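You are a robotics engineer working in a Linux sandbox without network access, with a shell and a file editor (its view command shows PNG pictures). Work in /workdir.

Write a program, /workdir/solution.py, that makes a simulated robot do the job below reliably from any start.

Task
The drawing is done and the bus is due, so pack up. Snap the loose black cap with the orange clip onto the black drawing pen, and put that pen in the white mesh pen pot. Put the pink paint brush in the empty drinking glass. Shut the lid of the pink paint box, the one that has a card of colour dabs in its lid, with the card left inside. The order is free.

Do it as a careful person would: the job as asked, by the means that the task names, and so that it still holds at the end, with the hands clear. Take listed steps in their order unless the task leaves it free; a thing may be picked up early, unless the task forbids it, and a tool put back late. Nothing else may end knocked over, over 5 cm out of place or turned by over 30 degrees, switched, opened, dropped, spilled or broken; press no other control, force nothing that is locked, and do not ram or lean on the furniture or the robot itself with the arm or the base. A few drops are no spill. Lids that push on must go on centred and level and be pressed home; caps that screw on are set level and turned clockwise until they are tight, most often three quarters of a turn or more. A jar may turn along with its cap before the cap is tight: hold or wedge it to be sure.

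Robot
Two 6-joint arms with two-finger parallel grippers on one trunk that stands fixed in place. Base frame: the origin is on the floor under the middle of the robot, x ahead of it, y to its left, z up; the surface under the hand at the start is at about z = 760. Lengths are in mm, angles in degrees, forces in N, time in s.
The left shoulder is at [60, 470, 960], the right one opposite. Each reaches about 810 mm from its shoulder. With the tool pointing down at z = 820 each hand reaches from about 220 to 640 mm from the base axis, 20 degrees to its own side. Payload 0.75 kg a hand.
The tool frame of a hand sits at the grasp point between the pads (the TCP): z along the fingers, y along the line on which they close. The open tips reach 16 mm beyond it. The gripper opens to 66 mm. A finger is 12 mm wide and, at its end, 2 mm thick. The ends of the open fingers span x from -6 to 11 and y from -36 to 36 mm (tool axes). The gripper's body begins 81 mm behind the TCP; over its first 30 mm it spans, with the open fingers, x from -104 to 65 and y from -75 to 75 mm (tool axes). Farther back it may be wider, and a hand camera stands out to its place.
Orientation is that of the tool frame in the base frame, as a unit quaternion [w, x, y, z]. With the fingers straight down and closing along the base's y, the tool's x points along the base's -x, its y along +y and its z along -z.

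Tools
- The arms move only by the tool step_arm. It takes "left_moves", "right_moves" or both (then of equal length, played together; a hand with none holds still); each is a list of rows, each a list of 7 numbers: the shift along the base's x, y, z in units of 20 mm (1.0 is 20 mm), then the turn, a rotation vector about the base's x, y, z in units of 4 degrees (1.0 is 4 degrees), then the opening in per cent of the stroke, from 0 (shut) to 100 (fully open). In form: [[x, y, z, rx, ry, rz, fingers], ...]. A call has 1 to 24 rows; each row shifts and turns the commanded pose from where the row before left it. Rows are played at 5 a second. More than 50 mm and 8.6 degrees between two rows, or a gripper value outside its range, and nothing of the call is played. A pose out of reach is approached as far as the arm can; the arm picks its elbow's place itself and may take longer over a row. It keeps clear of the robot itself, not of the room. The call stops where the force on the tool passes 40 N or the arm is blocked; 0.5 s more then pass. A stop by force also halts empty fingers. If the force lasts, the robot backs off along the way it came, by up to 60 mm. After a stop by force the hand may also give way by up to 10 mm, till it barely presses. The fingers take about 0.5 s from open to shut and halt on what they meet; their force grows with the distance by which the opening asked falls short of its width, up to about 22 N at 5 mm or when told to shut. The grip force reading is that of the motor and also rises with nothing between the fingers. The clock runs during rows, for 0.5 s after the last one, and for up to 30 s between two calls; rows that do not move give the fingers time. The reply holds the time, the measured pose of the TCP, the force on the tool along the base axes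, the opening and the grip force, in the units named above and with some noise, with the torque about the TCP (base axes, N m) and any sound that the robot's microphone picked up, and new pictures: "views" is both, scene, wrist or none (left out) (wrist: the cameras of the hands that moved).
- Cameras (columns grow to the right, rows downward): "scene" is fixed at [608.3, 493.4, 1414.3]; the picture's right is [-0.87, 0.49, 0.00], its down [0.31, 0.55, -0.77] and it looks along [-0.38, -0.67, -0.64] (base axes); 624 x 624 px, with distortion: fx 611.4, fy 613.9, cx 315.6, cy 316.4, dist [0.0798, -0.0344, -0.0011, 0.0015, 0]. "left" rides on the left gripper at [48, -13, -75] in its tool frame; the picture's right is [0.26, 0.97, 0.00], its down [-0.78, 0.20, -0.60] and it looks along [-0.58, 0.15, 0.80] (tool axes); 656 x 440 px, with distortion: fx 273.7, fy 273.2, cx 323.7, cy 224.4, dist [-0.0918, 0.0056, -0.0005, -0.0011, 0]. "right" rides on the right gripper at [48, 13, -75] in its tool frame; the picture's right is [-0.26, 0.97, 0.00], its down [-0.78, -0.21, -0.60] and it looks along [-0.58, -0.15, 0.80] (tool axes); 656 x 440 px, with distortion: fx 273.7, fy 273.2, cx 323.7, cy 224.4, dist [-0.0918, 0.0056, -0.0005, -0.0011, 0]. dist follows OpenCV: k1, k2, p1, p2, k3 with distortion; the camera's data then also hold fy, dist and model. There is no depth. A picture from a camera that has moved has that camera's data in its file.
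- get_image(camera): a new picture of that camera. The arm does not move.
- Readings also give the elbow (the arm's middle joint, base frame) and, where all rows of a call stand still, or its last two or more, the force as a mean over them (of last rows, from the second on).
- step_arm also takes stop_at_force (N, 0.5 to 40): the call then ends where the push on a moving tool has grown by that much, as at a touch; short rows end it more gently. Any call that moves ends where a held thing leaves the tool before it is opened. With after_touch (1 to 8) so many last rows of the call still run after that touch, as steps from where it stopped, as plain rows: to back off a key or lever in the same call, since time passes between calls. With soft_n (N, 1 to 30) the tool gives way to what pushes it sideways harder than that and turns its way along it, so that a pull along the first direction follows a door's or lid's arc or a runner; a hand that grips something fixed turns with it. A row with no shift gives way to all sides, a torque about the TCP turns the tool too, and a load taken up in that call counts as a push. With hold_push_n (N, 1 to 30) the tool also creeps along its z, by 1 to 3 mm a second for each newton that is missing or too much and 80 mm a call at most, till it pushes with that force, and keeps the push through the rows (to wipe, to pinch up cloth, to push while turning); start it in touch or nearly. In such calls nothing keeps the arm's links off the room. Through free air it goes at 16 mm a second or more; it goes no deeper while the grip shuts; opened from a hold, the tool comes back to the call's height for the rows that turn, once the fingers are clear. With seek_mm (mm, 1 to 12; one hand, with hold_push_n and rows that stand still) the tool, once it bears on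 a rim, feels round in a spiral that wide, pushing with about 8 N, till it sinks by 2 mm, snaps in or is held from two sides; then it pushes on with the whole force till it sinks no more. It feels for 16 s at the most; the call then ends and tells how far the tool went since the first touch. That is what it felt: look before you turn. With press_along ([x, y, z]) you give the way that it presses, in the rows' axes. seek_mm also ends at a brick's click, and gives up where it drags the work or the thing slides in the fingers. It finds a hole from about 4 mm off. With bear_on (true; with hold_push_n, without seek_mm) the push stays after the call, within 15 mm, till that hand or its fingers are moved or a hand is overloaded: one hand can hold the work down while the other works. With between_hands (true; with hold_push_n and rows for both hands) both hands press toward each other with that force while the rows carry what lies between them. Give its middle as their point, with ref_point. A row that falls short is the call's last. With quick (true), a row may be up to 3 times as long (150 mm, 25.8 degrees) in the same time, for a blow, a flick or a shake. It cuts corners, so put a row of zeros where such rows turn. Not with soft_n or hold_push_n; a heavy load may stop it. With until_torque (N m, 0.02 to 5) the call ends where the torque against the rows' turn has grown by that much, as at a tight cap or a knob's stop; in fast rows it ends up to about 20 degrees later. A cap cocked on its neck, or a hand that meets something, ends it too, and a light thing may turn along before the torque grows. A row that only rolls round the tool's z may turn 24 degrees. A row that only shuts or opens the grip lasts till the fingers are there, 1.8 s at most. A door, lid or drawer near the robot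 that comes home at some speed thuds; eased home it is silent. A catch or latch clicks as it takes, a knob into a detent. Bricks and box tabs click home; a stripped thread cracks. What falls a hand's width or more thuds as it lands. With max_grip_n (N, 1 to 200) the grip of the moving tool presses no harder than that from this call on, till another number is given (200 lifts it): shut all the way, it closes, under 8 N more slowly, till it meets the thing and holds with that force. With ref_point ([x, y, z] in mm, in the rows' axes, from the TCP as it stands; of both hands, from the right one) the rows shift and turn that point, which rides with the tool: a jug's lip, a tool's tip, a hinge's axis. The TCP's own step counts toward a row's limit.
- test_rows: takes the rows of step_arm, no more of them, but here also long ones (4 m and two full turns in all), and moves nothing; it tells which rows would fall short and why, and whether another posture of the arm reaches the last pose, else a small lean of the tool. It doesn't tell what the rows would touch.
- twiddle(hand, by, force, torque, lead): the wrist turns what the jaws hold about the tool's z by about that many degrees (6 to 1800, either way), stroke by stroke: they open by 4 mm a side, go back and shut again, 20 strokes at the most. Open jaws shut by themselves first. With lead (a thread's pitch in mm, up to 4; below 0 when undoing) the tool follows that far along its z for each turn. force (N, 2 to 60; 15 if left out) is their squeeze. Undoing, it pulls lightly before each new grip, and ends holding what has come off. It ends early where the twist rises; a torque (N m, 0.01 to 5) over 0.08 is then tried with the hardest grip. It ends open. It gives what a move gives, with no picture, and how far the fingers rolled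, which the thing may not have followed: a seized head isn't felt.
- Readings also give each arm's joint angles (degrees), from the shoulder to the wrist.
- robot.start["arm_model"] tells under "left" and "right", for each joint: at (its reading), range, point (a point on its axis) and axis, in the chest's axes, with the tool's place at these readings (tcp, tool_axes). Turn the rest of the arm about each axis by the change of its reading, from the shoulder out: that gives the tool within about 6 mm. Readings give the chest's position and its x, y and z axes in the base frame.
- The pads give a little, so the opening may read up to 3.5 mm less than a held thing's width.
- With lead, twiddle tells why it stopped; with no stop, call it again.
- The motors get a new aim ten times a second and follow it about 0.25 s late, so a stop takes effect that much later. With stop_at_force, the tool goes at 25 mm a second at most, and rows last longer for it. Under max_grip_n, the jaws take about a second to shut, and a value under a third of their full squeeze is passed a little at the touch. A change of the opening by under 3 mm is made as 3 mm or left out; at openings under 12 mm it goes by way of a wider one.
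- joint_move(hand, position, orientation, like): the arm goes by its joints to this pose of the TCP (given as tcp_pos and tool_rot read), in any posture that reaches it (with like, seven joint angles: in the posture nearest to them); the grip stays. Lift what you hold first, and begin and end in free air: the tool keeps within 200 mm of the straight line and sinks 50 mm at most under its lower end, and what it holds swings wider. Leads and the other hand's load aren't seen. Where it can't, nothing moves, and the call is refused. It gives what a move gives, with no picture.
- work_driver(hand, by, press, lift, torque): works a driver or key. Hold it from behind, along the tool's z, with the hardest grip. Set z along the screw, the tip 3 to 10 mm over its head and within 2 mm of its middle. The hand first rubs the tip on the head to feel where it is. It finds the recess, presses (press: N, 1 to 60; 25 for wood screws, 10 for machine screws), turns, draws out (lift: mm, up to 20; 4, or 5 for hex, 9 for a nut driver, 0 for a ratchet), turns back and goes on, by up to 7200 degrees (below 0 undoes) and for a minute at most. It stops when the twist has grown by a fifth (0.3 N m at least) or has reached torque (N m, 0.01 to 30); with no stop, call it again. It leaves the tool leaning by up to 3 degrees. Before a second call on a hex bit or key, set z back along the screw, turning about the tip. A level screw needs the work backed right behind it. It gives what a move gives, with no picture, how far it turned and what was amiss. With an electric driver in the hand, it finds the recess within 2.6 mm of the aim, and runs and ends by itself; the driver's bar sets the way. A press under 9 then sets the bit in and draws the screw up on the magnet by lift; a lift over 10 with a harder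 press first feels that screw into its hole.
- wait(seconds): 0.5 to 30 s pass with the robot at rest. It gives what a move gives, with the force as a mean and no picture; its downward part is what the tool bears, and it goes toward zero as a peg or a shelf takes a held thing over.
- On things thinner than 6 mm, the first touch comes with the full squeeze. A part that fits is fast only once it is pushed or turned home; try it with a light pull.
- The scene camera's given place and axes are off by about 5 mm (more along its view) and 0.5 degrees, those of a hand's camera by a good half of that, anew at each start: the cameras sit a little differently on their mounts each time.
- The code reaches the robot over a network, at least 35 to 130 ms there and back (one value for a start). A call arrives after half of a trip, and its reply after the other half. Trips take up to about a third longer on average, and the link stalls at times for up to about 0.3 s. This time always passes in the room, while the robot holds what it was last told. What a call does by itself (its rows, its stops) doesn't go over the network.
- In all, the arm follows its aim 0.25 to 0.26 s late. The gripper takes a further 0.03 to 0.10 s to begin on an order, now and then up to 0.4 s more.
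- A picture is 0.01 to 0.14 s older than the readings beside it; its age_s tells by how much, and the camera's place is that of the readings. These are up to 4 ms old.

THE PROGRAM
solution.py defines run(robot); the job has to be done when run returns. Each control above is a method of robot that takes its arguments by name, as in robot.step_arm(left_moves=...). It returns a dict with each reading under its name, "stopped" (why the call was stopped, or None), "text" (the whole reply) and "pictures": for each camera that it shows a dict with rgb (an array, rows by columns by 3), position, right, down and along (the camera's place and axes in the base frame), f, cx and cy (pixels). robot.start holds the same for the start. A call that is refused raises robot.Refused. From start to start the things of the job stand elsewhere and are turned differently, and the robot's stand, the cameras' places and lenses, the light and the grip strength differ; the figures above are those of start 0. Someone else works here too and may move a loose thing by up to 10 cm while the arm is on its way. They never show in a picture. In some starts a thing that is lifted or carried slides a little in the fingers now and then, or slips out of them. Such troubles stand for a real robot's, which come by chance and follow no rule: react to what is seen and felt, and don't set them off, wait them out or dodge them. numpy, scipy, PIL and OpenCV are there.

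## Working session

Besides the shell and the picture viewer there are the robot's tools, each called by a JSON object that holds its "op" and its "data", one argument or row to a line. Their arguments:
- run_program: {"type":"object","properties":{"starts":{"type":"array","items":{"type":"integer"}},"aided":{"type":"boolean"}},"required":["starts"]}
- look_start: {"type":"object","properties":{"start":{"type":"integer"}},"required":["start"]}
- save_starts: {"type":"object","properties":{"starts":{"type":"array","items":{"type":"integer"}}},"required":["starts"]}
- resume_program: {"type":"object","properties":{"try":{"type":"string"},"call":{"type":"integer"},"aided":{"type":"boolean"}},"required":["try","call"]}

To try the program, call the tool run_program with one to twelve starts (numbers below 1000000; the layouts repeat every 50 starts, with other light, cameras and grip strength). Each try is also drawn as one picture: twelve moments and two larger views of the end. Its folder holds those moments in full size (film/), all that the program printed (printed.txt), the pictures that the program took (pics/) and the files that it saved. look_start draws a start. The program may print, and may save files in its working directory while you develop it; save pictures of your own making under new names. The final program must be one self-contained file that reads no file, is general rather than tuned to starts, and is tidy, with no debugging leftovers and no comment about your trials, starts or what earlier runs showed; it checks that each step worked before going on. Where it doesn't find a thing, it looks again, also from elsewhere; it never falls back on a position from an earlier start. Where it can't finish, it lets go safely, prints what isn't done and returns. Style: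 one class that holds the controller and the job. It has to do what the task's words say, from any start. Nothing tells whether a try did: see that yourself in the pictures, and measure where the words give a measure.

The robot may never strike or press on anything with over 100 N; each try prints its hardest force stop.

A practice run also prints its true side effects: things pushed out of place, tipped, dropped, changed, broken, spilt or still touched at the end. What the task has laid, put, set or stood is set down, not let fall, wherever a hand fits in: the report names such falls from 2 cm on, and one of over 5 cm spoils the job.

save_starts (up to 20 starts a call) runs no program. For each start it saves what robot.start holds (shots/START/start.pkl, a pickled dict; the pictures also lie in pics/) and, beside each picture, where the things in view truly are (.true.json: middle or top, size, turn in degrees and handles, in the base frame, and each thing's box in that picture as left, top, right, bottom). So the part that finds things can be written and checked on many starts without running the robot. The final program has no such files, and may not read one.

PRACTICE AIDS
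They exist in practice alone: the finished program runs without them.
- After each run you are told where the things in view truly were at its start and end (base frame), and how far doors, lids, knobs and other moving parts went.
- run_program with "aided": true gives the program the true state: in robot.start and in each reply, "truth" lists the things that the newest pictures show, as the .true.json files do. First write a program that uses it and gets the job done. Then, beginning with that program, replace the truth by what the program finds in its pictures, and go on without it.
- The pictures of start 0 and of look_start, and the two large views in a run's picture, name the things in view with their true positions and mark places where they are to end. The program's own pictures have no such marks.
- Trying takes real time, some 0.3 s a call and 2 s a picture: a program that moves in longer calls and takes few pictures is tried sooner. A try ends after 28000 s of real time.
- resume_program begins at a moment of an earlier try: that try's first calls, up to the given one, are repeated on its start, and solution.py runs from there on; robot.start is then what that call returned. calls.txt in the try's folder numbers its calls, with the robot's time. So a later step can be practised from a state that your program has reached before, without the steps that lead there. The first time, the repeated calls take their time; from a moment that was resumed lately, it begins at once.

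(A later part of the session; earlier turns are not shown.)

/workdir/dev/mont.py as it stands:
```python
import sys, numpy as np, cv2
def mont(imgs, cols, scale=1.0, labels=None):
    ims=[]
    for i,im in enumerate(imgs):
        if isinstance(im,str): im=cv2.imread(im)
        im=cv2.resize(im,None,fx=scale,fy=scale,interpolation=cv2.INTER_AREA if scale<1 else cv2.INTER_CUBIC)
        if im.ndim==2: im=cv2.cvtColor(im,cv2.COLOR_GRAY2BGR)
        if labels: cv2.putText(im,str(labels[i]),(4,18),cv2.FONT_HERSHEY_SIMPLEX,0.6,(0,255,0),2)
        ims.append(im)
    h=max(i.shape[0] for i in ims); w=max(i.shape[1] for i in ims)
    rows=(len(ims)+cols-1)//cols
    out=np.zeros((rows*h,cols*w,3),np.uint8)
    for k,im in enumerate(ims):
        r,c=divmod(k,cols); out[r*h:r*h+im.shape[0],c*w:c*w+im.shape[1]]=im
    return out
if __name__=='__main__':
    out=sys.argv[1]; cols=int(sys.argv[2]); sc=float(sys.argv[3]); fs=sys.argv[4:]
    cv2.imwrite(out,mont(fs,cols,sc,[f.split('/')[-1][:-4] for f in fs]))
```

View /workdir/view/m0.png

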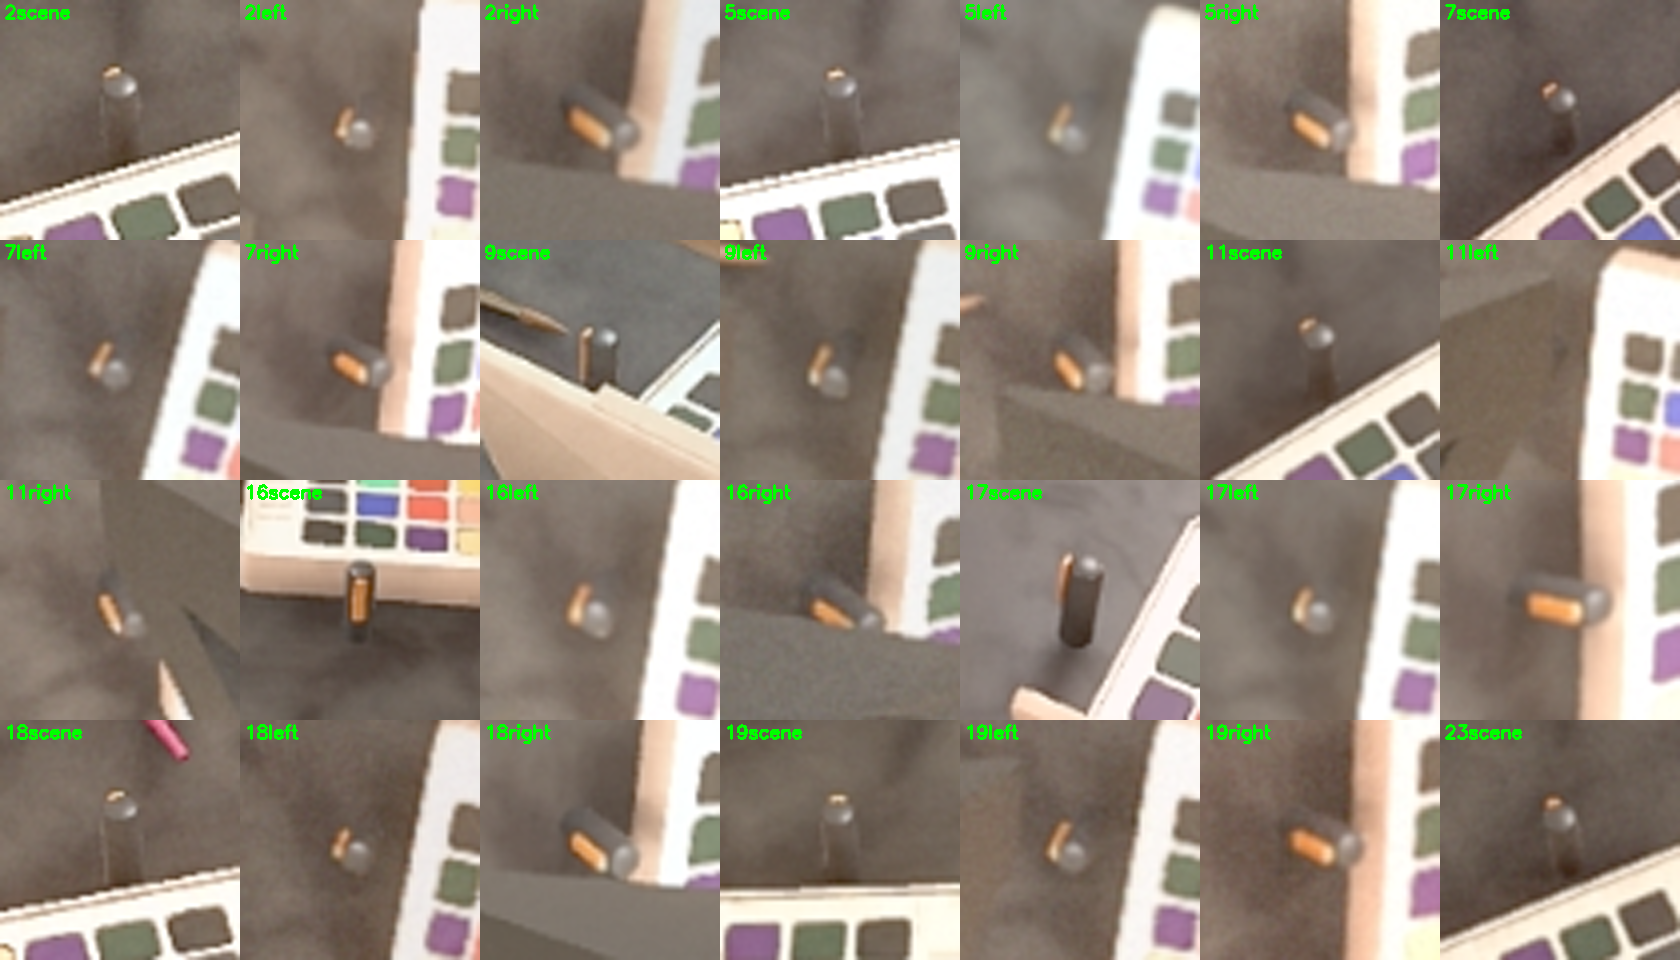

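View /workdir/view/m1.png

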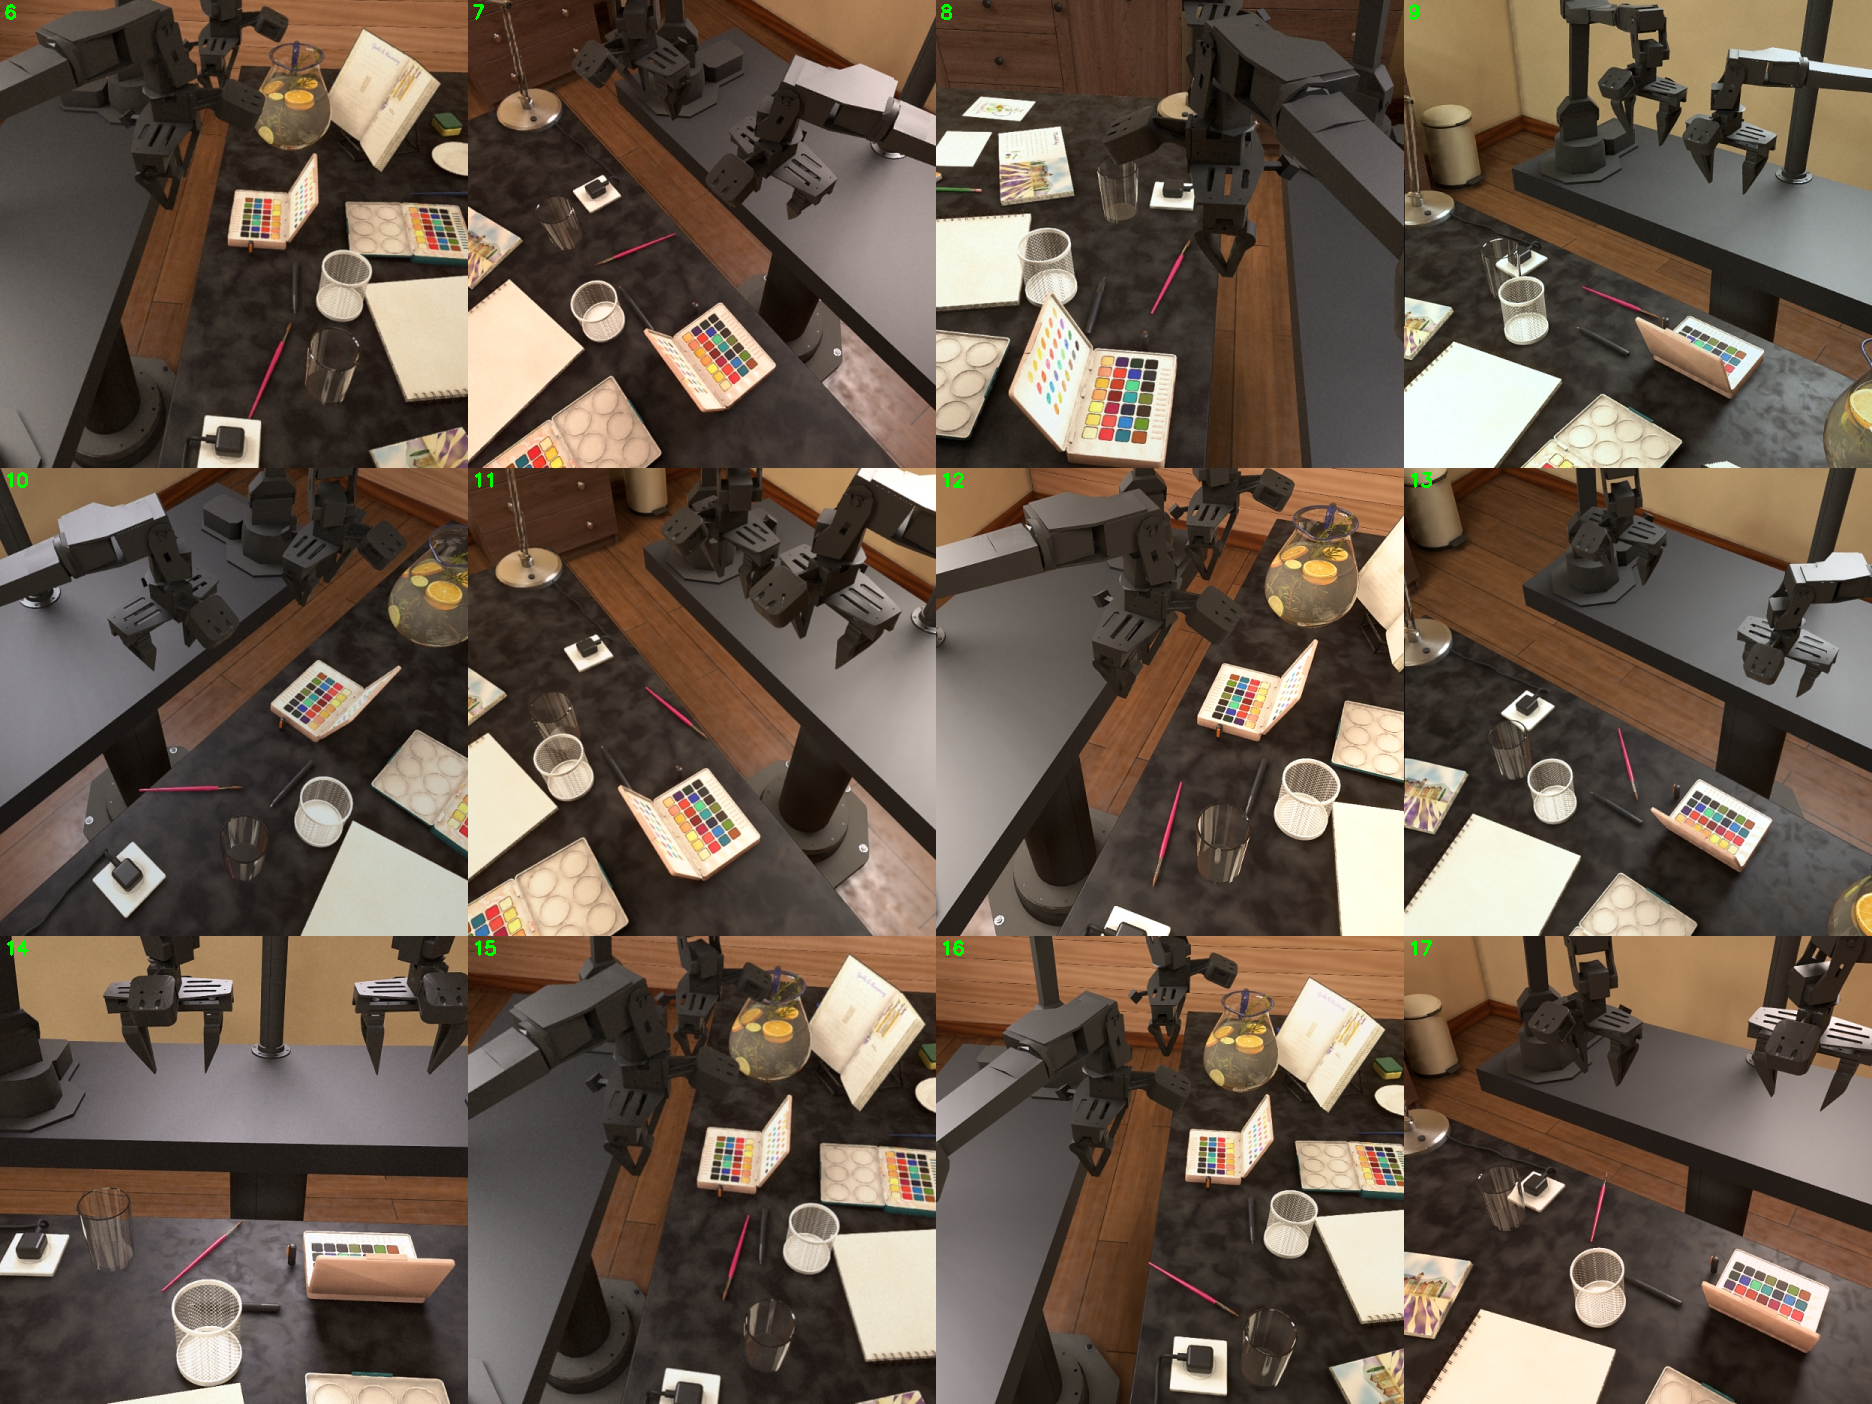

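```bash
cd /workdir; cat > solution.py <<'E'
import numpy as np, pickle, os
from scipy.spatial.transform import Rotation as Rot

def quat(q): return Rot.from_quat([q[1],q[2],q[3],q[0]]).as_matrix()
def rz(a): return Rot.from_euler('z',a,degrees=True).as_matrix()
def ry(a): return Rot.from_euler('y',a,degrees=True).as_matrix()
def rx(a): return Rot.from_euler('x',a,degrees=True).as_matrix()
DOWN=ry(180)
class X:
    def __init__(s,robot):
        s.r=robot; s.last=robot.start; s.log=[]; s.g={'left':100,'right':100}
    def pose(s,h): return np.array(s.last[h+'_tcp_pos']),quat(s.last[h+'_tool_rot'])
    def call(s,**k):
        s.last=s.r.step_arm(**k)
        d={a:b for a,b in s.last.items() if a!='pictures'}
        d['pictures']={c:{a:b for a,b in p.items() if a!='rgb'} for c,p in s.last.get('pictures',{}).items()}
        d['args']=k
        s.log.append(d)
        return s.last
    def move(s,h,p,R,views=None,still=2):
        p0,R0=s.pose(h); d=np.array(p)-p0; w=Rot.from_matrix(R@R0.T).as_rotvec(degrees=True)
        n=int(max(1,np.ceil(np.linalg.norm(d)/30),np.ceil(np.linalg.norm(w)/7)))
        rows=[list(d/n/20)+list(w/n/4)+[s.g[h]]]*n+[[0]*6+[s.g[h]]]*still
        k={h+'_moves':rows}
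        if views: k['views']=views
        s.call(**k)
        p1,R1=s.pose(h)
        print(h,'err',np.round(p1-p,1),np.round(Rot.from_matrix(R1@R.T).as_rotvec(degrees=True),2),'F',s.last[h+'_contact_force'],'t',s.last['t'],s.last['stopped'])
    def step(s,h,d):
        p0,R0=s.pose(h)
        s.call(**{h+'_moves':[list(np.array(d)/20)+[0,0,0,s.g[h]]]+[[0]*6+[s.g[h]]]})
        p1,R1=s.pose(h)
        print(h,'step',d,'went',np.round(p1-p0,1),np.round(Rot.from_matrix(R1@R0.T).as_rotvec(degrees=True),2),'F',s.last[h+'_contact_force'])
def run(robot):
    print(os.getcwd(), os.listdir('.'), os.path.exists('/workdir/dev'))
    x=X(robot)
    x.move('right',[330,-100,950],DOWN)
    print(x.last['text'])
    x.move('right',[330,-100,950],DOWN)
    x.move('right',[330,-100,950],DOWN,'both')
    for d in [[0,0,0]]*2+[[1,0,0]]*5+[[-1,0,0]]*6+[[0,1,0]]*5+[[0,-1,0]]*6+[[0,0,1]]*6+[[0,0,-1]]*8: x.step('right',d)
    x.move('right',[420,-100,930],rz(90)@DOWN,'wrist')
    x.move('right',[460,-130,860],rz(90)@DOWN@ry(0),'wrist')
    x.move('right',[478,-110,800],rz(90)@DOWN@ry(0),'both')
    x.move('right',[460,-130,900],rz(90)@DOWN@ry(0))
    x.move('right',[390,-60,860],rz(90)@DOWN,'wrist')
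    x.move('right',[390,-25,825],rz(90)@DOWN,'wrist')
    x.move('right',[390,-60,950],rz(90)@DOWN)
    x.move('right',[400,-270,950],DOWN,'wrist')
    x.move('right',[470,-270,930],DOWN,'wrist')
    x.move('right',[350,-270,1050],DOWN)
    x.move('left',[330,80,950],DOWN,'wrist')
    x.move('left',[330,200,1100],ry(-30)@DOWN,'wrist')
    x.move('left',[330,80,1000],ry(30)@DOWN,'both')
    pickle.dump(x.log,open('log.pkl','wb'))
E
```

```text
(no output)
```

{"op": "run_program", "data": {
  "starts": [0],
  "aided": true
}}

```text
start 0: the program ran to its end; ended at 69 s after 54 calls; force stops 0; side effects: none; picture: runs/003_start0/film.png
truly, at the start (base frame, mm): black drawing pen middle [480.0, -103.0, 765.0], turned 0.0 degrees; pen pot middle [560.0, -130.0, 809.0], turned -90.0 degrees; round paint brush middle [390.0, -248.0, 763.0], turned -69.0 degrees; drinking glass middle [484.0, -276.0, 813.0], turned 173.0 degrees; new paint box lid middle [489.0, 80.0, 836.0], turned to 112.7 degrees (shut 0.0, open 185.0); new umber paint pan middle [375.0, 92.0, 775.0], turned -90.0 degrees; new olive paint pan middle [375.0, 74.0, 775.0], turned -90.0 degrees; new sap green paint pan middle [375.0, 111.0, 775.0], turned -90.0 degrees; new sepia paint pan middle [375.0, 55.0, 775.0], turned -90.0 degrees; new sienna paint pan middle [375.0, 130.0, 775.0], turned -90.0 degrees; colour swatch card middle [487.0, 80.0, 834.0], turned -90.0 degrees; new slate paint pan middle [375.0, 37.0, 775.0], turned -90.0 degrees; new indigo paint pan middle [396.0, 92.0, 775.0], turned -90.0 degrees; new turquoise paint pan middle [396.0, 74.0, 775.0], turned -90.0 degrees; new black paint pan middle [375.0, 18.0, 775.0], turned -90.0 degrees;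 new sky blue paint pan middle [396.0, 111.0, 775.0], turned -90.0 degrees
truly, at the end (base frame, mm): black drawing pen middle [480.0, -103.0, 765.0], turned 0.0 degrees; pen pot middle [572.0, -122.0, 809.0], turned -92.0 degrees; round paint brush middle [390.0, -248.0, 763.0], turned -69.0 degrees; drinking glass middle [484.0, -276.0, 813.0], turned 173.0 degrees; new paint box lid middle [489.0, 80.0, 836.0], turned to 112.7 degrees (shut 0.0, open 185.0); colour swatch card middle [487.0, 80.0, 834.0], turned -90.0 degrees; new umber paint pan middle [375.0, 92.0, 775.0], turned -90.0 degrees; new olive paint pan middle [375.0, 74.0, 775.0], turned -90.0 degrees; new sap green paint pan middle [375.0, 111.0, 775.0], turned -90.0 degrees; new sepia paint pan middle [375.0, 55.0, 775.0], turned -90.0 degrees; new sienna paint pan middle [375.0, 130.0, 775.0], turned -90.0 degrees; new slate paint pan middle [375.0, 37.0, 775.0], turned -90.0 degrees; new indigo paint pan middle [396.0, 92.0, 775.0], turned -90.0 degrees; new turquoise paint pan middle [396.0, 74.0, 775.0], turned -90.0 degrees; new sky blue paint pan middle [396.0, 111.0, 775.0], turned -90.0 degrees; new mint green paint pan middle [396.0, 55.0, 775.0], turned -90.0 degrees
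truly, parts that move: new paint box lid turns from 0 (shut) to 185 (open) degrees: 112.7 at the start, 112.7 to 112.7 on the way, 112.7 at the end
6.7, -11.4, -2.0]
right step [0, -1, 0] went [-0.1  0.  -0.1] [-0.11 -0.   -0.  ] F [2.5, 4.3, 4.9]
right step [0, -1, 0] went [-0.5 -0.3 -0.8] [-0.11  0.11  0.  ] F [4.4, 8.7, 4.4]
right step [0, -1, 0] went [ 0.6 -1.  -0.5] [ 0.    0.   -0.11] F [4.4, 8.6, 4.9]
right step [0, -1, 0] went [-0.4 -0.5 -1.2] [-0.23  0.11 -0.11] F [6.4, 8.4, 3.3]
right step [0, 0, 1] went [-0.5 -0.9 -0.9] [-0.11  0.11 -0.  ] F [7.1, 10.1, 3.4]
right step [0, 0, 1] went [ 0.  -0.1  0. ] [0. 0. 0.] F [1.0, 2.3, -0.5]
right step [0, 0, 1] went [-0.2 -0.4  0. ] [-0.11  0.11 -0.  ] F [-0.5, 0.9, -2.8]
right step [0, 0, 1] went [-0.1 -0.2  0.3] [-0.11  0.11 -0.  ] F [0.8, 2.2, -3.2]
right step [0, 0, 1] went [-0.1 -0.1  0.1] [0. 0. 0.] F [-3.0, -1.5, -4.0]
right step [0, 0, 1] went [-0.2 -0.4  0.3] [-0.11  0.11 -0.  ] F [-1.9, -2.0, -5.0]
right step [0, 0, -1] went [ 0.2 -0.2  0.2] [0. 0. 0.] F [-2.4, -2.6, -4.1]
right step [0, 0, -1] went [0.1 0.1 0.2] [0. 0. 0.] F [2.6, 4.2, -0.1]
right step [0, 0, -1] went [ 0.  -0.1  0. ] [-0.   -0.11  0.  ] F [3.5, 6.4, 1.7]
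right step [0, 0, -1] went [0.3 0.3 0. ] [ 0.23 -0.   -0.  ] F [2.8, 4.1, 2.2]
right step [0, 0, -1] went [ 0.1  0.4 -0.2] [-0.   -0.11  0.  ] F [4.1, 6.3, 3.2]
right step [0, 0, -1] went [ 0.3  0.2 -0.1] [ 0.11 -0.11  0.  ] F [3.0, 5.8, 2.5]
right step [0, 0, -1] went [ 0.2  0.3 -0.1] [ 0.11 -0.    0.  ] F [2.7, 4.7, 4.4]
right step [0, 0, -1] went [ 0.5  0.5 -1. ] [ 0.11 -0.11  0.  ] F [6.0, 9.0, 4.8]
right err [-3.1 -2.2  1.3] [-0.16  1.62 -0.16] F [-12.5, -13.3, -1.8] t 44.8 None
right err [2.6 1.1 3. ] [ 0.49 -0.16  0.16] F [-1.5, 0.4, 4.5] t 46.3 None
right err [-1.1 -1.1  4.4] [ 0.08 -0.08 -0.16] F [-20.6, -15.2, 9.8] t 47.9 None
right err [ -0.4   0.  -26.6] [-1.3   1.46  0.16] F [18.8, 16.8, -3.9] t 49.7 None
right err [ 1.3 -3.9  2.5] [-0.65  0.    0.16] F [16.8, 19.7, -2.1] t 51.5 None
right err [-0.2 -1.6 17.5] [ 0.89 -1.05  0.08] F [-13.8, -19.5, 1.7] t 52.9 None
right err [ -2.8   5.4 -22.6] [-1.54  1.22  0.  ] F [-0.6, -0.3, -9.2] t 54.6 None
right err [ 3.1  5.  13.3] [-3.21 -0.8   0.23] F [15.5, 11.6, 1.0] t 58.2 None
right err [-4.3 -4.7  9.2] [ 0.46 -1.15 -0.46] F [-16.2, -6.5, -2.4] t 59.8 None
right err [ 8.7  4.5 -6. ] [-0.34  0.46 -0.11] F [13.7, 8.7, 2.1] t 61.9 None
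left err [-1.   0.8  6.4] [-0.8  -0.34 -0.  ] F [1.3, -2.5, 7.1] t 63.9 None
left err [  4.1  -4.4 -10.2] [0.8  0.82 0.1 ] F [10.2, -12.6, 5.5] t 66.3 None
left err [-5.4  4.5  5.9] [ 0.07 -0.71  0.69] F [-20.1, 19.8, -8.8] t 69.0 None
```

```bash
cd /workdir; ls runs/003_start0 runs/003_start0/*/; head -c 5000 runs/003_start0/printed.txt; head -5 runs/003_start0/calls.txt
```

```text
runs/003_start0:
calls.txt
film
film.png
log.pkl
pics
printed.txt
solution.py

runs/003_start0/film/:
00_0s.png
01_4s.png
02_16s.png
03_22s.png
04_28s.png
05_33s.png
06_45s.png
07_48s.png
08_55s.png
09_60s.png
10_69s.png
11_69s.png

runs/003_start0/pics/:
000_left.json
000_left.png
000_right.json
000_right.png
000_scene.json
000_scene.png
003_right.json
003_right.png
003_scene.json
003_scene.png
048_right.json
048_right.png
050_right.json
050_right.png
051_right.json
051_right.png
051_scene.json
051_scene.png
053_right.json
053_right.png
054_right.json
054_right.png
057_right.json
057_right.png
058_right.json
058_right.png
061_left.json
061_left.png
062_left.json
062_left.png
064_left.json
064_left.png
064_scene.json
064_scene.png
/workdir/runs/003_start0 ['.link', 'solution.py', 'printed.txt', 'pics'] True
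right err [-2.9 -4.6  2.6] [-0.23  0.   -0.  ] F [-9.6, -14.2, -2.2] t 2.2 None
t: 2.2
left_tcp_pos: [277.3, 86.6, 1078.4]
left_tool_rot: [-0.002, 0.001, 1.0, 0.005]
left_contact_force: [-2.4, 5.8, -4.8]
left_mean force: [-2.61, 5.57, -5.11]
left_ft_torque: [-0.36, -0.11, -0.05]
left_grip_width: 66.0
left_grip_force: 0.1
left_joint angles: [60.5, 17.5, 0.0, 62.9, -0.1, 100.3, 60.3]
left_elbow: [132.1, 342.0, 1228.0]
right_tcp_pos: [327.1, -104.6, 952.6]
right_tool_rot: [0.0, 0.0, 1.0, -0.002]
right_contact_force: [-9.6, -14.2, -2.2]
right_mean force: [-10.07, -13.82, -2.25]
right_ft_torque: [-0.31, 0.32, 0.02]
right_grip_width: 66.0
right_grip_force: 0.1
right_joint angles: [53.9, 20.6, 0.0, 82.5, -0.1, 77.2, 53.9]
right_elbow: [155.0, -340.1, 1220.1]
right joints allow a turn about the tool's z of: [120.0, -230.0]
chest position: [-0.0, 0.1, 960.2]
chest axes: [[1.0, 0.0, 0.0], [0.0, 1.0, 0.0], [0.0, 0.0, 1.0]]
right err [ 0.  -0.3 -0.6] [ 0.   -0.11  0.  ] F [-9.4, -12.6, -1.0] t 3.3 None
right err [ 0.2  0.  -0.5] [ 0.   -0.11  0.  ] F [-9.6, -13.2, -1.8] t 4.5 None
right step [0, 0, 0] went [0.1 0.2 0.1] [ 0.11 -0.11  0.  ] F [-7.4, -12.8, -1.2]
right step [0, 0, 0] went [ 0.2  0.1 -0.2] [0. 0. 0.] F [-8.3, -10.6, -1.1]
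right step [1, 0, 0] went [0.5 0.8 0.4] [ 0.11 -0.    0.  ] F [-10.7, -13.8, -2.9]
right step [1, 0, 0] went [ 1.3  0.4 -0.7] [ 0.    0.   -0.11] F [-11.6, -14.8, -3.6]
right step [1, 0, 0] went [1.6 1.1 0.3] [ 0.11 -0.11  0.  ] F [-11.5, -16.0, -4.5]
right step [1, 0, 0] went [0.2 0.1 0.1] [0. 0. 0.] F [-10.6, -14.5, -3.1]
right step [1, 0, 0] went [ 1.4 -0.2  0.5] [ 0.11 -0.11 -0.  ] F [-12.2, -14.7, -4.7]
right step [-1, 0, 0] went [0.1 0.1 0. ] [0. 0. 0.] F [-4.1, -4.9, -0.5]
right step [-1, 0, 0] went [0. 0. 0.] [0.   0.11 0.  ] F [-1.5, -3.3, 2.6]
right step [-1, 0, 0] went [-0.4  0.2 -0.3] [-0.23  0.   -0.  ] F [4.7, 5.4, 4.9]
right step [-1, 0, 0] went [-0.2  0.3 -0.4] [-0.   -0.    0.11] F [4.5, 5.5, 5.4]
right step [-1, 0, 0] went [-1.4  0.5 -0.7] [0. 0. 0.] F [5.4, 6.6, 5.0]
right step [-1, 0, 0] went [-1.1 -0.4 -1.4] [-0.11  0.11 -0.  ] F [6.7, 8.1, 5.0]
right step [0, 1, 0] went [-0.6  0.2 -0.4] [0.   0.11 0.  ] F [2.0, 2.6, 3.1]
right step [0, 1, 0] went [ 0.   0.  -0.1] [-0.   -0.    0.11] F [-3.1, -5.4, 0.8]
right step [0, 1, 0] went [0.  0.2 0. ] [0. 0. 0.] F [-3.0, -5.1, 0.4]
right step [0, 1, 0] went [-0.8  0.6 -0.1] [ 0.   -0.11 -0.  ] F [-9.0, -12.8, -2.6]
right step [0, 1, 0] went [-0.3  1.6  1.7] [ 0.23 -0.11  0.  ] F [-10.9, -15.9, -4.0]
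right step [0, -1, 0] went [0.1 0.2 0.1] [0. 0. 0.] F [-7.2, -11.8, -2.4]
right step [0, -1, 0] went [0.1 0.1 0.1] [0.11 0.   0.  ] F [-6.7, -11.4, -2.0]
right step [0, -1, 0] went [-0.1  0.  -0.1] [-0.11 -0.   -0.  ] F [2.5, 4.3, 4.9]
right step [0, -1, 0] went [-0.5 -0.3 -0.8] [-0.11  0.11  0.  ] F [4.4, 8.7, 4.4]
right step [0, -1, 0] went [ 0.6 -1.  -0.5] [ 0.    0.   -0.11] F [4.4, 8.6, 4.9]
right step [0, -1, 0] went [-0.4 -0.5 -1.2] [-0.23  0.11 -0.11] F [6.4, 8.4, 3.3]
right step [0, 0, 1] went [-0.5 -0.9 -0.9] [-0.11  0.11 -0.  ] F [7.1, 10.1, 3.4]
right step [0, 0, 1] went [ 0.  -0.1  0. ] [0. 0. 0.] F [1.0, 2.3, -0.5]
right step [0, 0, 1] went [-0.2 -0.4  0. ] [-0.11  0.11 -0.  ] F [-0.5, 0.9, -2.8]
right step [0, 0, 1] went [-0.1 -0.2  0.3] [-0.11  0.11 -0.  ] F [0.8, 2.2, -3.2]
right step [0, 0, 1] went [-0.1 -0.1  0.1] [0. 0. 0.] F [-3.0, -1.5, -4.0]
right step [0, 0, 1] went [-0.2 -0.4  0.3] [-0.11  0.11 -0.  ] F [-1.9, -2.0, -5.0]
right step [0, 0, -1] went [ 0.2 -0.2  0.2] [0. 0. 0.] F [-2.4, -2.6, -4.1]
right step [0, 0, -1] went [0.1 0.1 0.2] [0. 0. 0.] F [2.6, 4.2, -0.1]
right step [0, 0, -1] went [ 0.  -0.1  0. ] [-0.   -0.11  0.  ] F [3.5, 6.4, 1.7]
right step [0, 0, -1] went [0.3 0.3 0. ] [ 0.23 -0.   -0.  ] F [2.8, 4.1, 2.2]
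right step [0, 0, -1] went [ 0.1  0.4 -0.2] [-0.   -0.11  0.  ] F [4.1, 6.3, 3.2]
right step [0, 0, -1] went [ 0.3  0.2 -0.1] [ 0.11 -0.11  0.  ] F [3.0, 5.8, 2.5]
right step [0, 0, -1] went [ 0.2  0.3 -0.1] [ 0.11 -0.    0.  ] F [2.7, 4.7, 4.4]
right step [0, 0, -1] went [ 0.5  0.5 -1. ] [ 0.11 -0.11  0.  ] F [6.0, 9.0, 4.8]
right err [-3.1 -2.2  1.3] [-0.16  1.62 -0.16] F [-12.5, -13.3, -1.8] t 44.8 None
right err [2.6 1.1 3. ] [ 0.49 -0.16  0.16] F [-1.5, 0.4, 4.5] t 46.3 None
right err [-1.1 -1.1  4.4] [ 0.08 -0.08 -0.16] F [-20.6, -15.2, 9.8] t 47.9 None
right err [ -0.4   0.  -26.6] [-1.3   1.46  0.16] F [18.8, 16.8, -3.9] t 49.7 None
right err [ 1.3 -3.9  2.5] [-0.65  0.    0.16] F [16.8, 19.7, -2.1] t 51.5 None
right err [-0.2 -1.6 17.5] [ 0.89 -1.05  0.08] F [-13.8, -19.5, 1.7] t 52.9 None
right err [ -2.8   5.4 -22.6] [-1.54  1.22  0.  ] F [-0.6, -0.3, -9.2] t 54.6 None
right err [ 3.1  5.  13.3] [-3.21 -0.8   0.23] F [15.5, 11.6, 1.0] t 58.2 None
right err [-4.3 -4.7  9.2] [ 0.46 -1.15 -0.46] F [-16.2, -6.5, -2.4] t 59.8 None
right err [ 8.7  4.5 -6. ] [-0.34  0.46 -0.11] F [13.7, 8.7, 2.1] t 61.9 N1 2.2 s step_arm
2 3.3 s step_arm
3 4.5 s step_arm
4 5.5 s step_arm
5 6.4 s step_arm
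```

```bash
cd /workdir/runs/003_start0/pics; python3 ../../../dev/mont.py /workdir/view/m0.png 3 1 003_right.png 048_right.png 050_right.png 051_right.png 053_right.png 054_right.png 057_right.png 058_right.png 061_left.png 062_left.png 064_left.png 051_scene.png
```

```text
(no output)
```

View /workdir/view/m0.png

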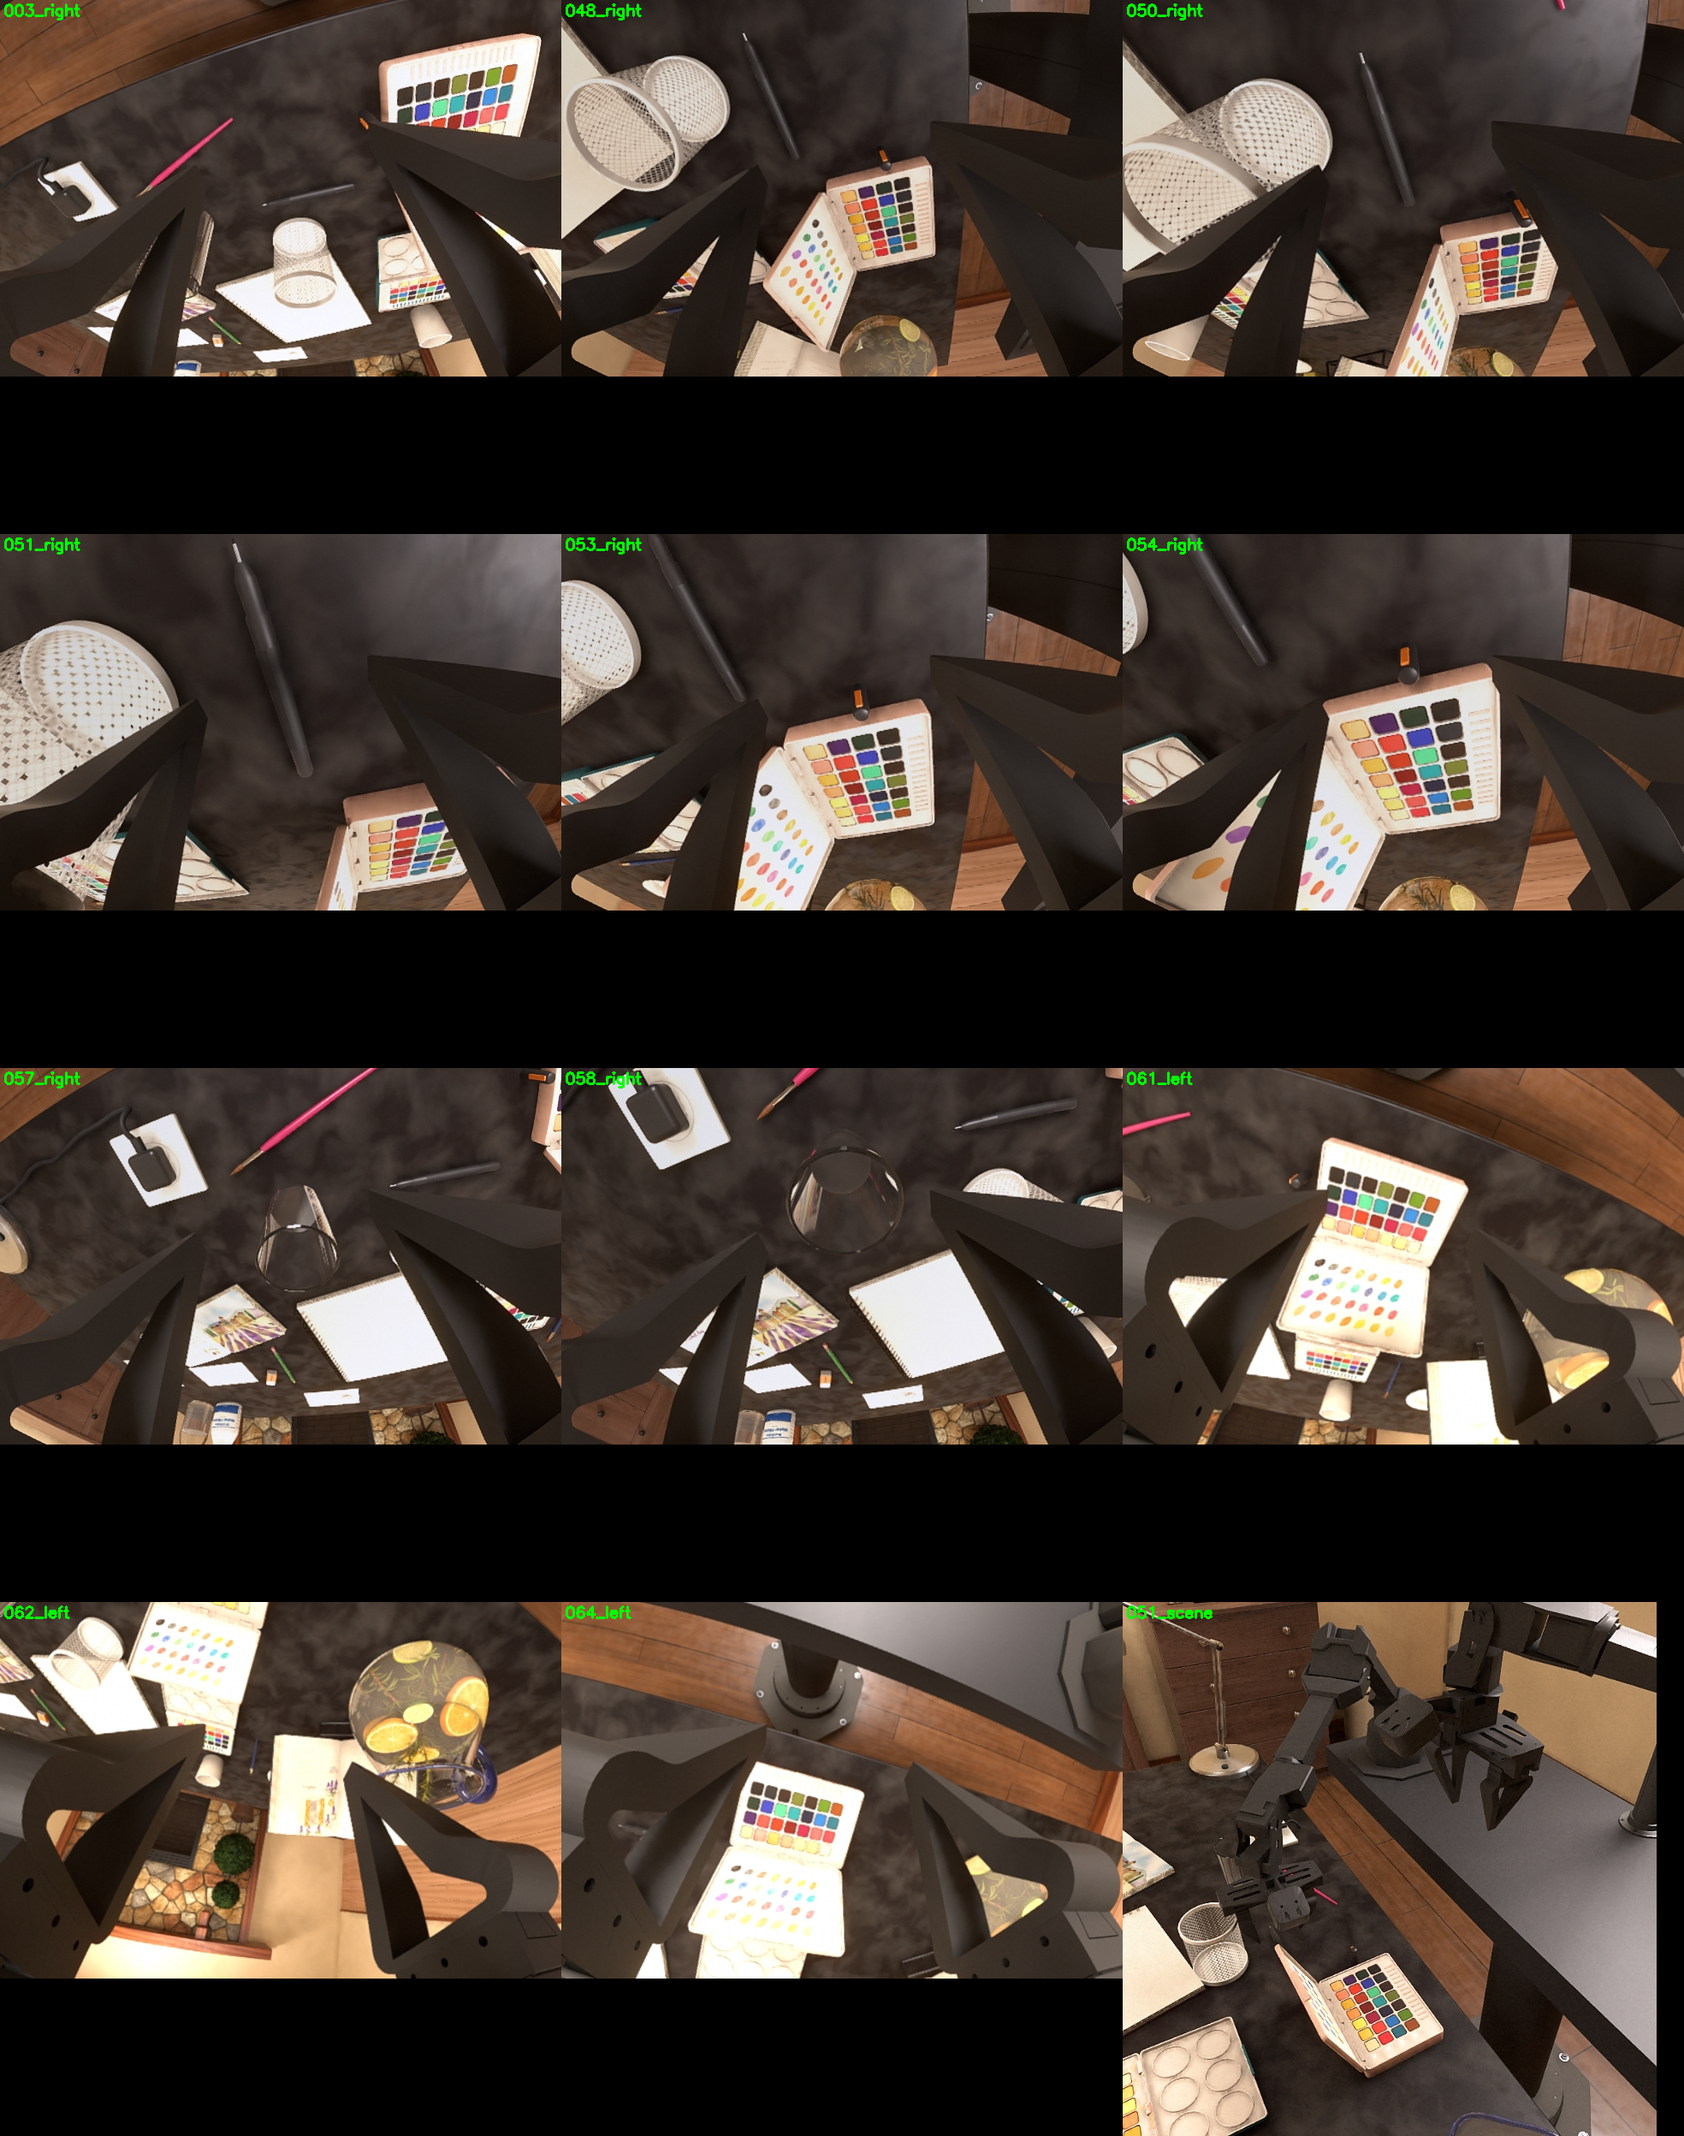

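```bash
cd /workdir; cat > dev/xb.py <<'E'
import numpy as np, pickle, os
from scipy.spatial.transform import Rotation as Rot
def quat(q): return Rot.from_quat([q[1],q[2],q[3],q[0]]).as_matrix()
def rz(a): return Rot.from_euler('z',a,degrees=True).as_matrix()
def ry(a): return Rot.from_euler('y',a,degrees=True).as_matrix()
def rx(a): return Rot.from_euler('x',a,degrees=True).as_matrix()
def rv(R): return Rot.from_matrix(R).as_rotvec(degrees=True)
def vr(w): return Rot.from_rotvec(w,degrees=True).as_matrix()
DOWN=ry(180)
SH={'left':np.array([60,470,960.]),'right':np.array([60,-470,960.])}
SG={'left':-1,'right':1}
L1,L2,L3,A0=305.9,300.,200.,11.31
def fk(h,q):
    s=SG[h]; q1,q2,q4,q5,q6,q7=q
    Rb=rz(s*q1); e=SH[h]+Rb@ry(q2+A0)@[0,0,L1]; Rf=Rb@ry(q2+q4); w=e+Rf@[0,0,L2]
    R=Rf@rz(s*q5)@ry(q6)@rz(s*q7)
    return w+R@[0,0,L3],R
def ik(h,p,R,flip=1):
    s=SG[h]; w=np.array(p)-R[:,2]*L3-SH[h]; az=np.degrees(np.arctan2(w[1],w[0])); d=np.linalg.norm(w)
    if d>L1+L2: return None
    el=np.degrees(np.arctan2(np.hypot(w[0],w[1]),w[2]))
    a=np.degrees(np.arccos((L1*L1+d*d-L2*L2)/(2*L1*d))); b=np.degrees(np.arccos((L2*L2+d*d-L1*L1)/(2*L2*d)))
    q2=el-a-A0; q4=el+b-q2
    M=(rz(az)@ry(q2+q4)).T@R
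    q6=flip*np.degrees(np.arccos(np.clip(M[2,2],-1,1)))
    q5=np.degrees(np.arctan2(flip*M[1,2],flip*M[0,2])); q7=np.degrees(np.arctan2(flip*M[2,1],-flip*M[2,0]))
    return np.array([s*az,q2,q4,s*q5,q6,s*q7])
class X:
    def __init__(s,robot):
        s.r=robot; s.last=robot.start; s.log=[]; s.g={'left':100,'right':100}
        s.cmd={h:s.pose(h) for h in SH}; s.rec({})
    def pose(s,h): return np.array(s.last[h+'_tcp_pos']),quat(s.last[h+'_tool_rot'])
    def rec(s,k):
        d={a:b for a,b in s.last.items()}
        d['args']=k; d['cmd']=dict(s.cmd)
        s.log.append(d)
    def call(s,**k):
        s.last=s.r.step_arm(**k)
        for h in SH:
            for row in k.get(h+'_moves',[]):
                p,R=s.cmd[h]; s.cmd[h]=(p+20*np.array(row[:3]),vr(4*np.array(row[3:6]))@R)
        s.rec(k)
        return s.last
    def rep(s,h,tag=''):
        p1,R1=s.pose(h); p,R=s.cmd[h]; a=ik(h,p1,R1); b=ik(h,p,R)
        print(h,tag,'lag',np.round(p1-p,1),np.round(rv(R1@R.T),2),'dq',None if a is None or b is None else np.round(a-b,2),'F',s.last[h+'_contact_force'],'t',s.last['t'],s.last['stopped'] or '')
    def wait(s,h,t):
        s.last=s.r.wait(seconds=t); s.rec({'wait':t}); s.rep(h,f'wait{t}')
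    def move(s,h,p,R,views=None,still=2,v=30,**k):
        p0,R0=s.cmd[h]; d=np.array(p)-p0; w=rv(R@R0.T)
        n=int(max(1,np.ceil(np.linalg.norm(d)/v),np.ceil(np.linalg.norm(w)/7)))
        rows=[list(d/n/20)+list(w/n/4)+[s.g[h]]]*n+[[0]*6+[s.g[h]]]*still
        while len(rows)>24:
            s.call(**{h+'_moves':rows[:24]},**k); rows=rows[24:]
        k[h+'_moves']=rows
        if views: k['views']=views
        s.call(**k); s.rep(h)
    def save(s): pickle.dump(s.log,open('log.pkl','wb'))
E
cat > solution.py <<'E'
import sys; sys.path.insert(0,'/workdir/dev')
from xb import *
def run(robot):
    x=X(robot)
    for h in SH:
        print(ik(h,*x.pose(h)), x.last[h+'_joint angles'])
    x.move('left',[250,300,1080],DOWN)
    x.move('right',[400,-100,900],rz(90)@DOWN)
    for t in [1,1,2,4,8,16]: x.wait('right',t)
    x.move('right',[400,-100,950],rz(90)@DOWN)
    for t in [1,1,2,4,8,16]: x.wait('right',t)
    box=[t for t in robot.start['truth'] if 'lid' in t['name']] if isinstance(robot.start['truth'],list) else None
    c=np.array(box[0]['pivot'])+[-55,-80,-3]
    rng=np.random.default_rng(1)
    for h in ['right','left']:
        s=SG[h]; n=0
        while n<18:
            R=rz(s*rng.uniform(-20,100))@ry(rng.uniform(-50,15))@rx(rng.uniform(-20,20))@DOWN
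            cam=np.array([48,13*s,-75]); look=np.array([-0.66,-0.15*s,0.73]); look=np.array([-0.35,-0.1*s,0.93])
            p=c-R@(cam+look*rng.uniform(170,260))
            q=ik(h,p,R)
            if q is None or p[2]<880 or p[0]>400 or p[0]<230 or q[2]<25 or abs(q[3])>70 or q[4]<25 or q[4]>120 or abs(q[5])>160 or p[1]>220: continue
            x.move(h,p,R,'wrist',still=4); n+=1
        x.move(h,[250,-300*s,1080],DOWN)
    x.save()
E
```

```text
(no output)
```

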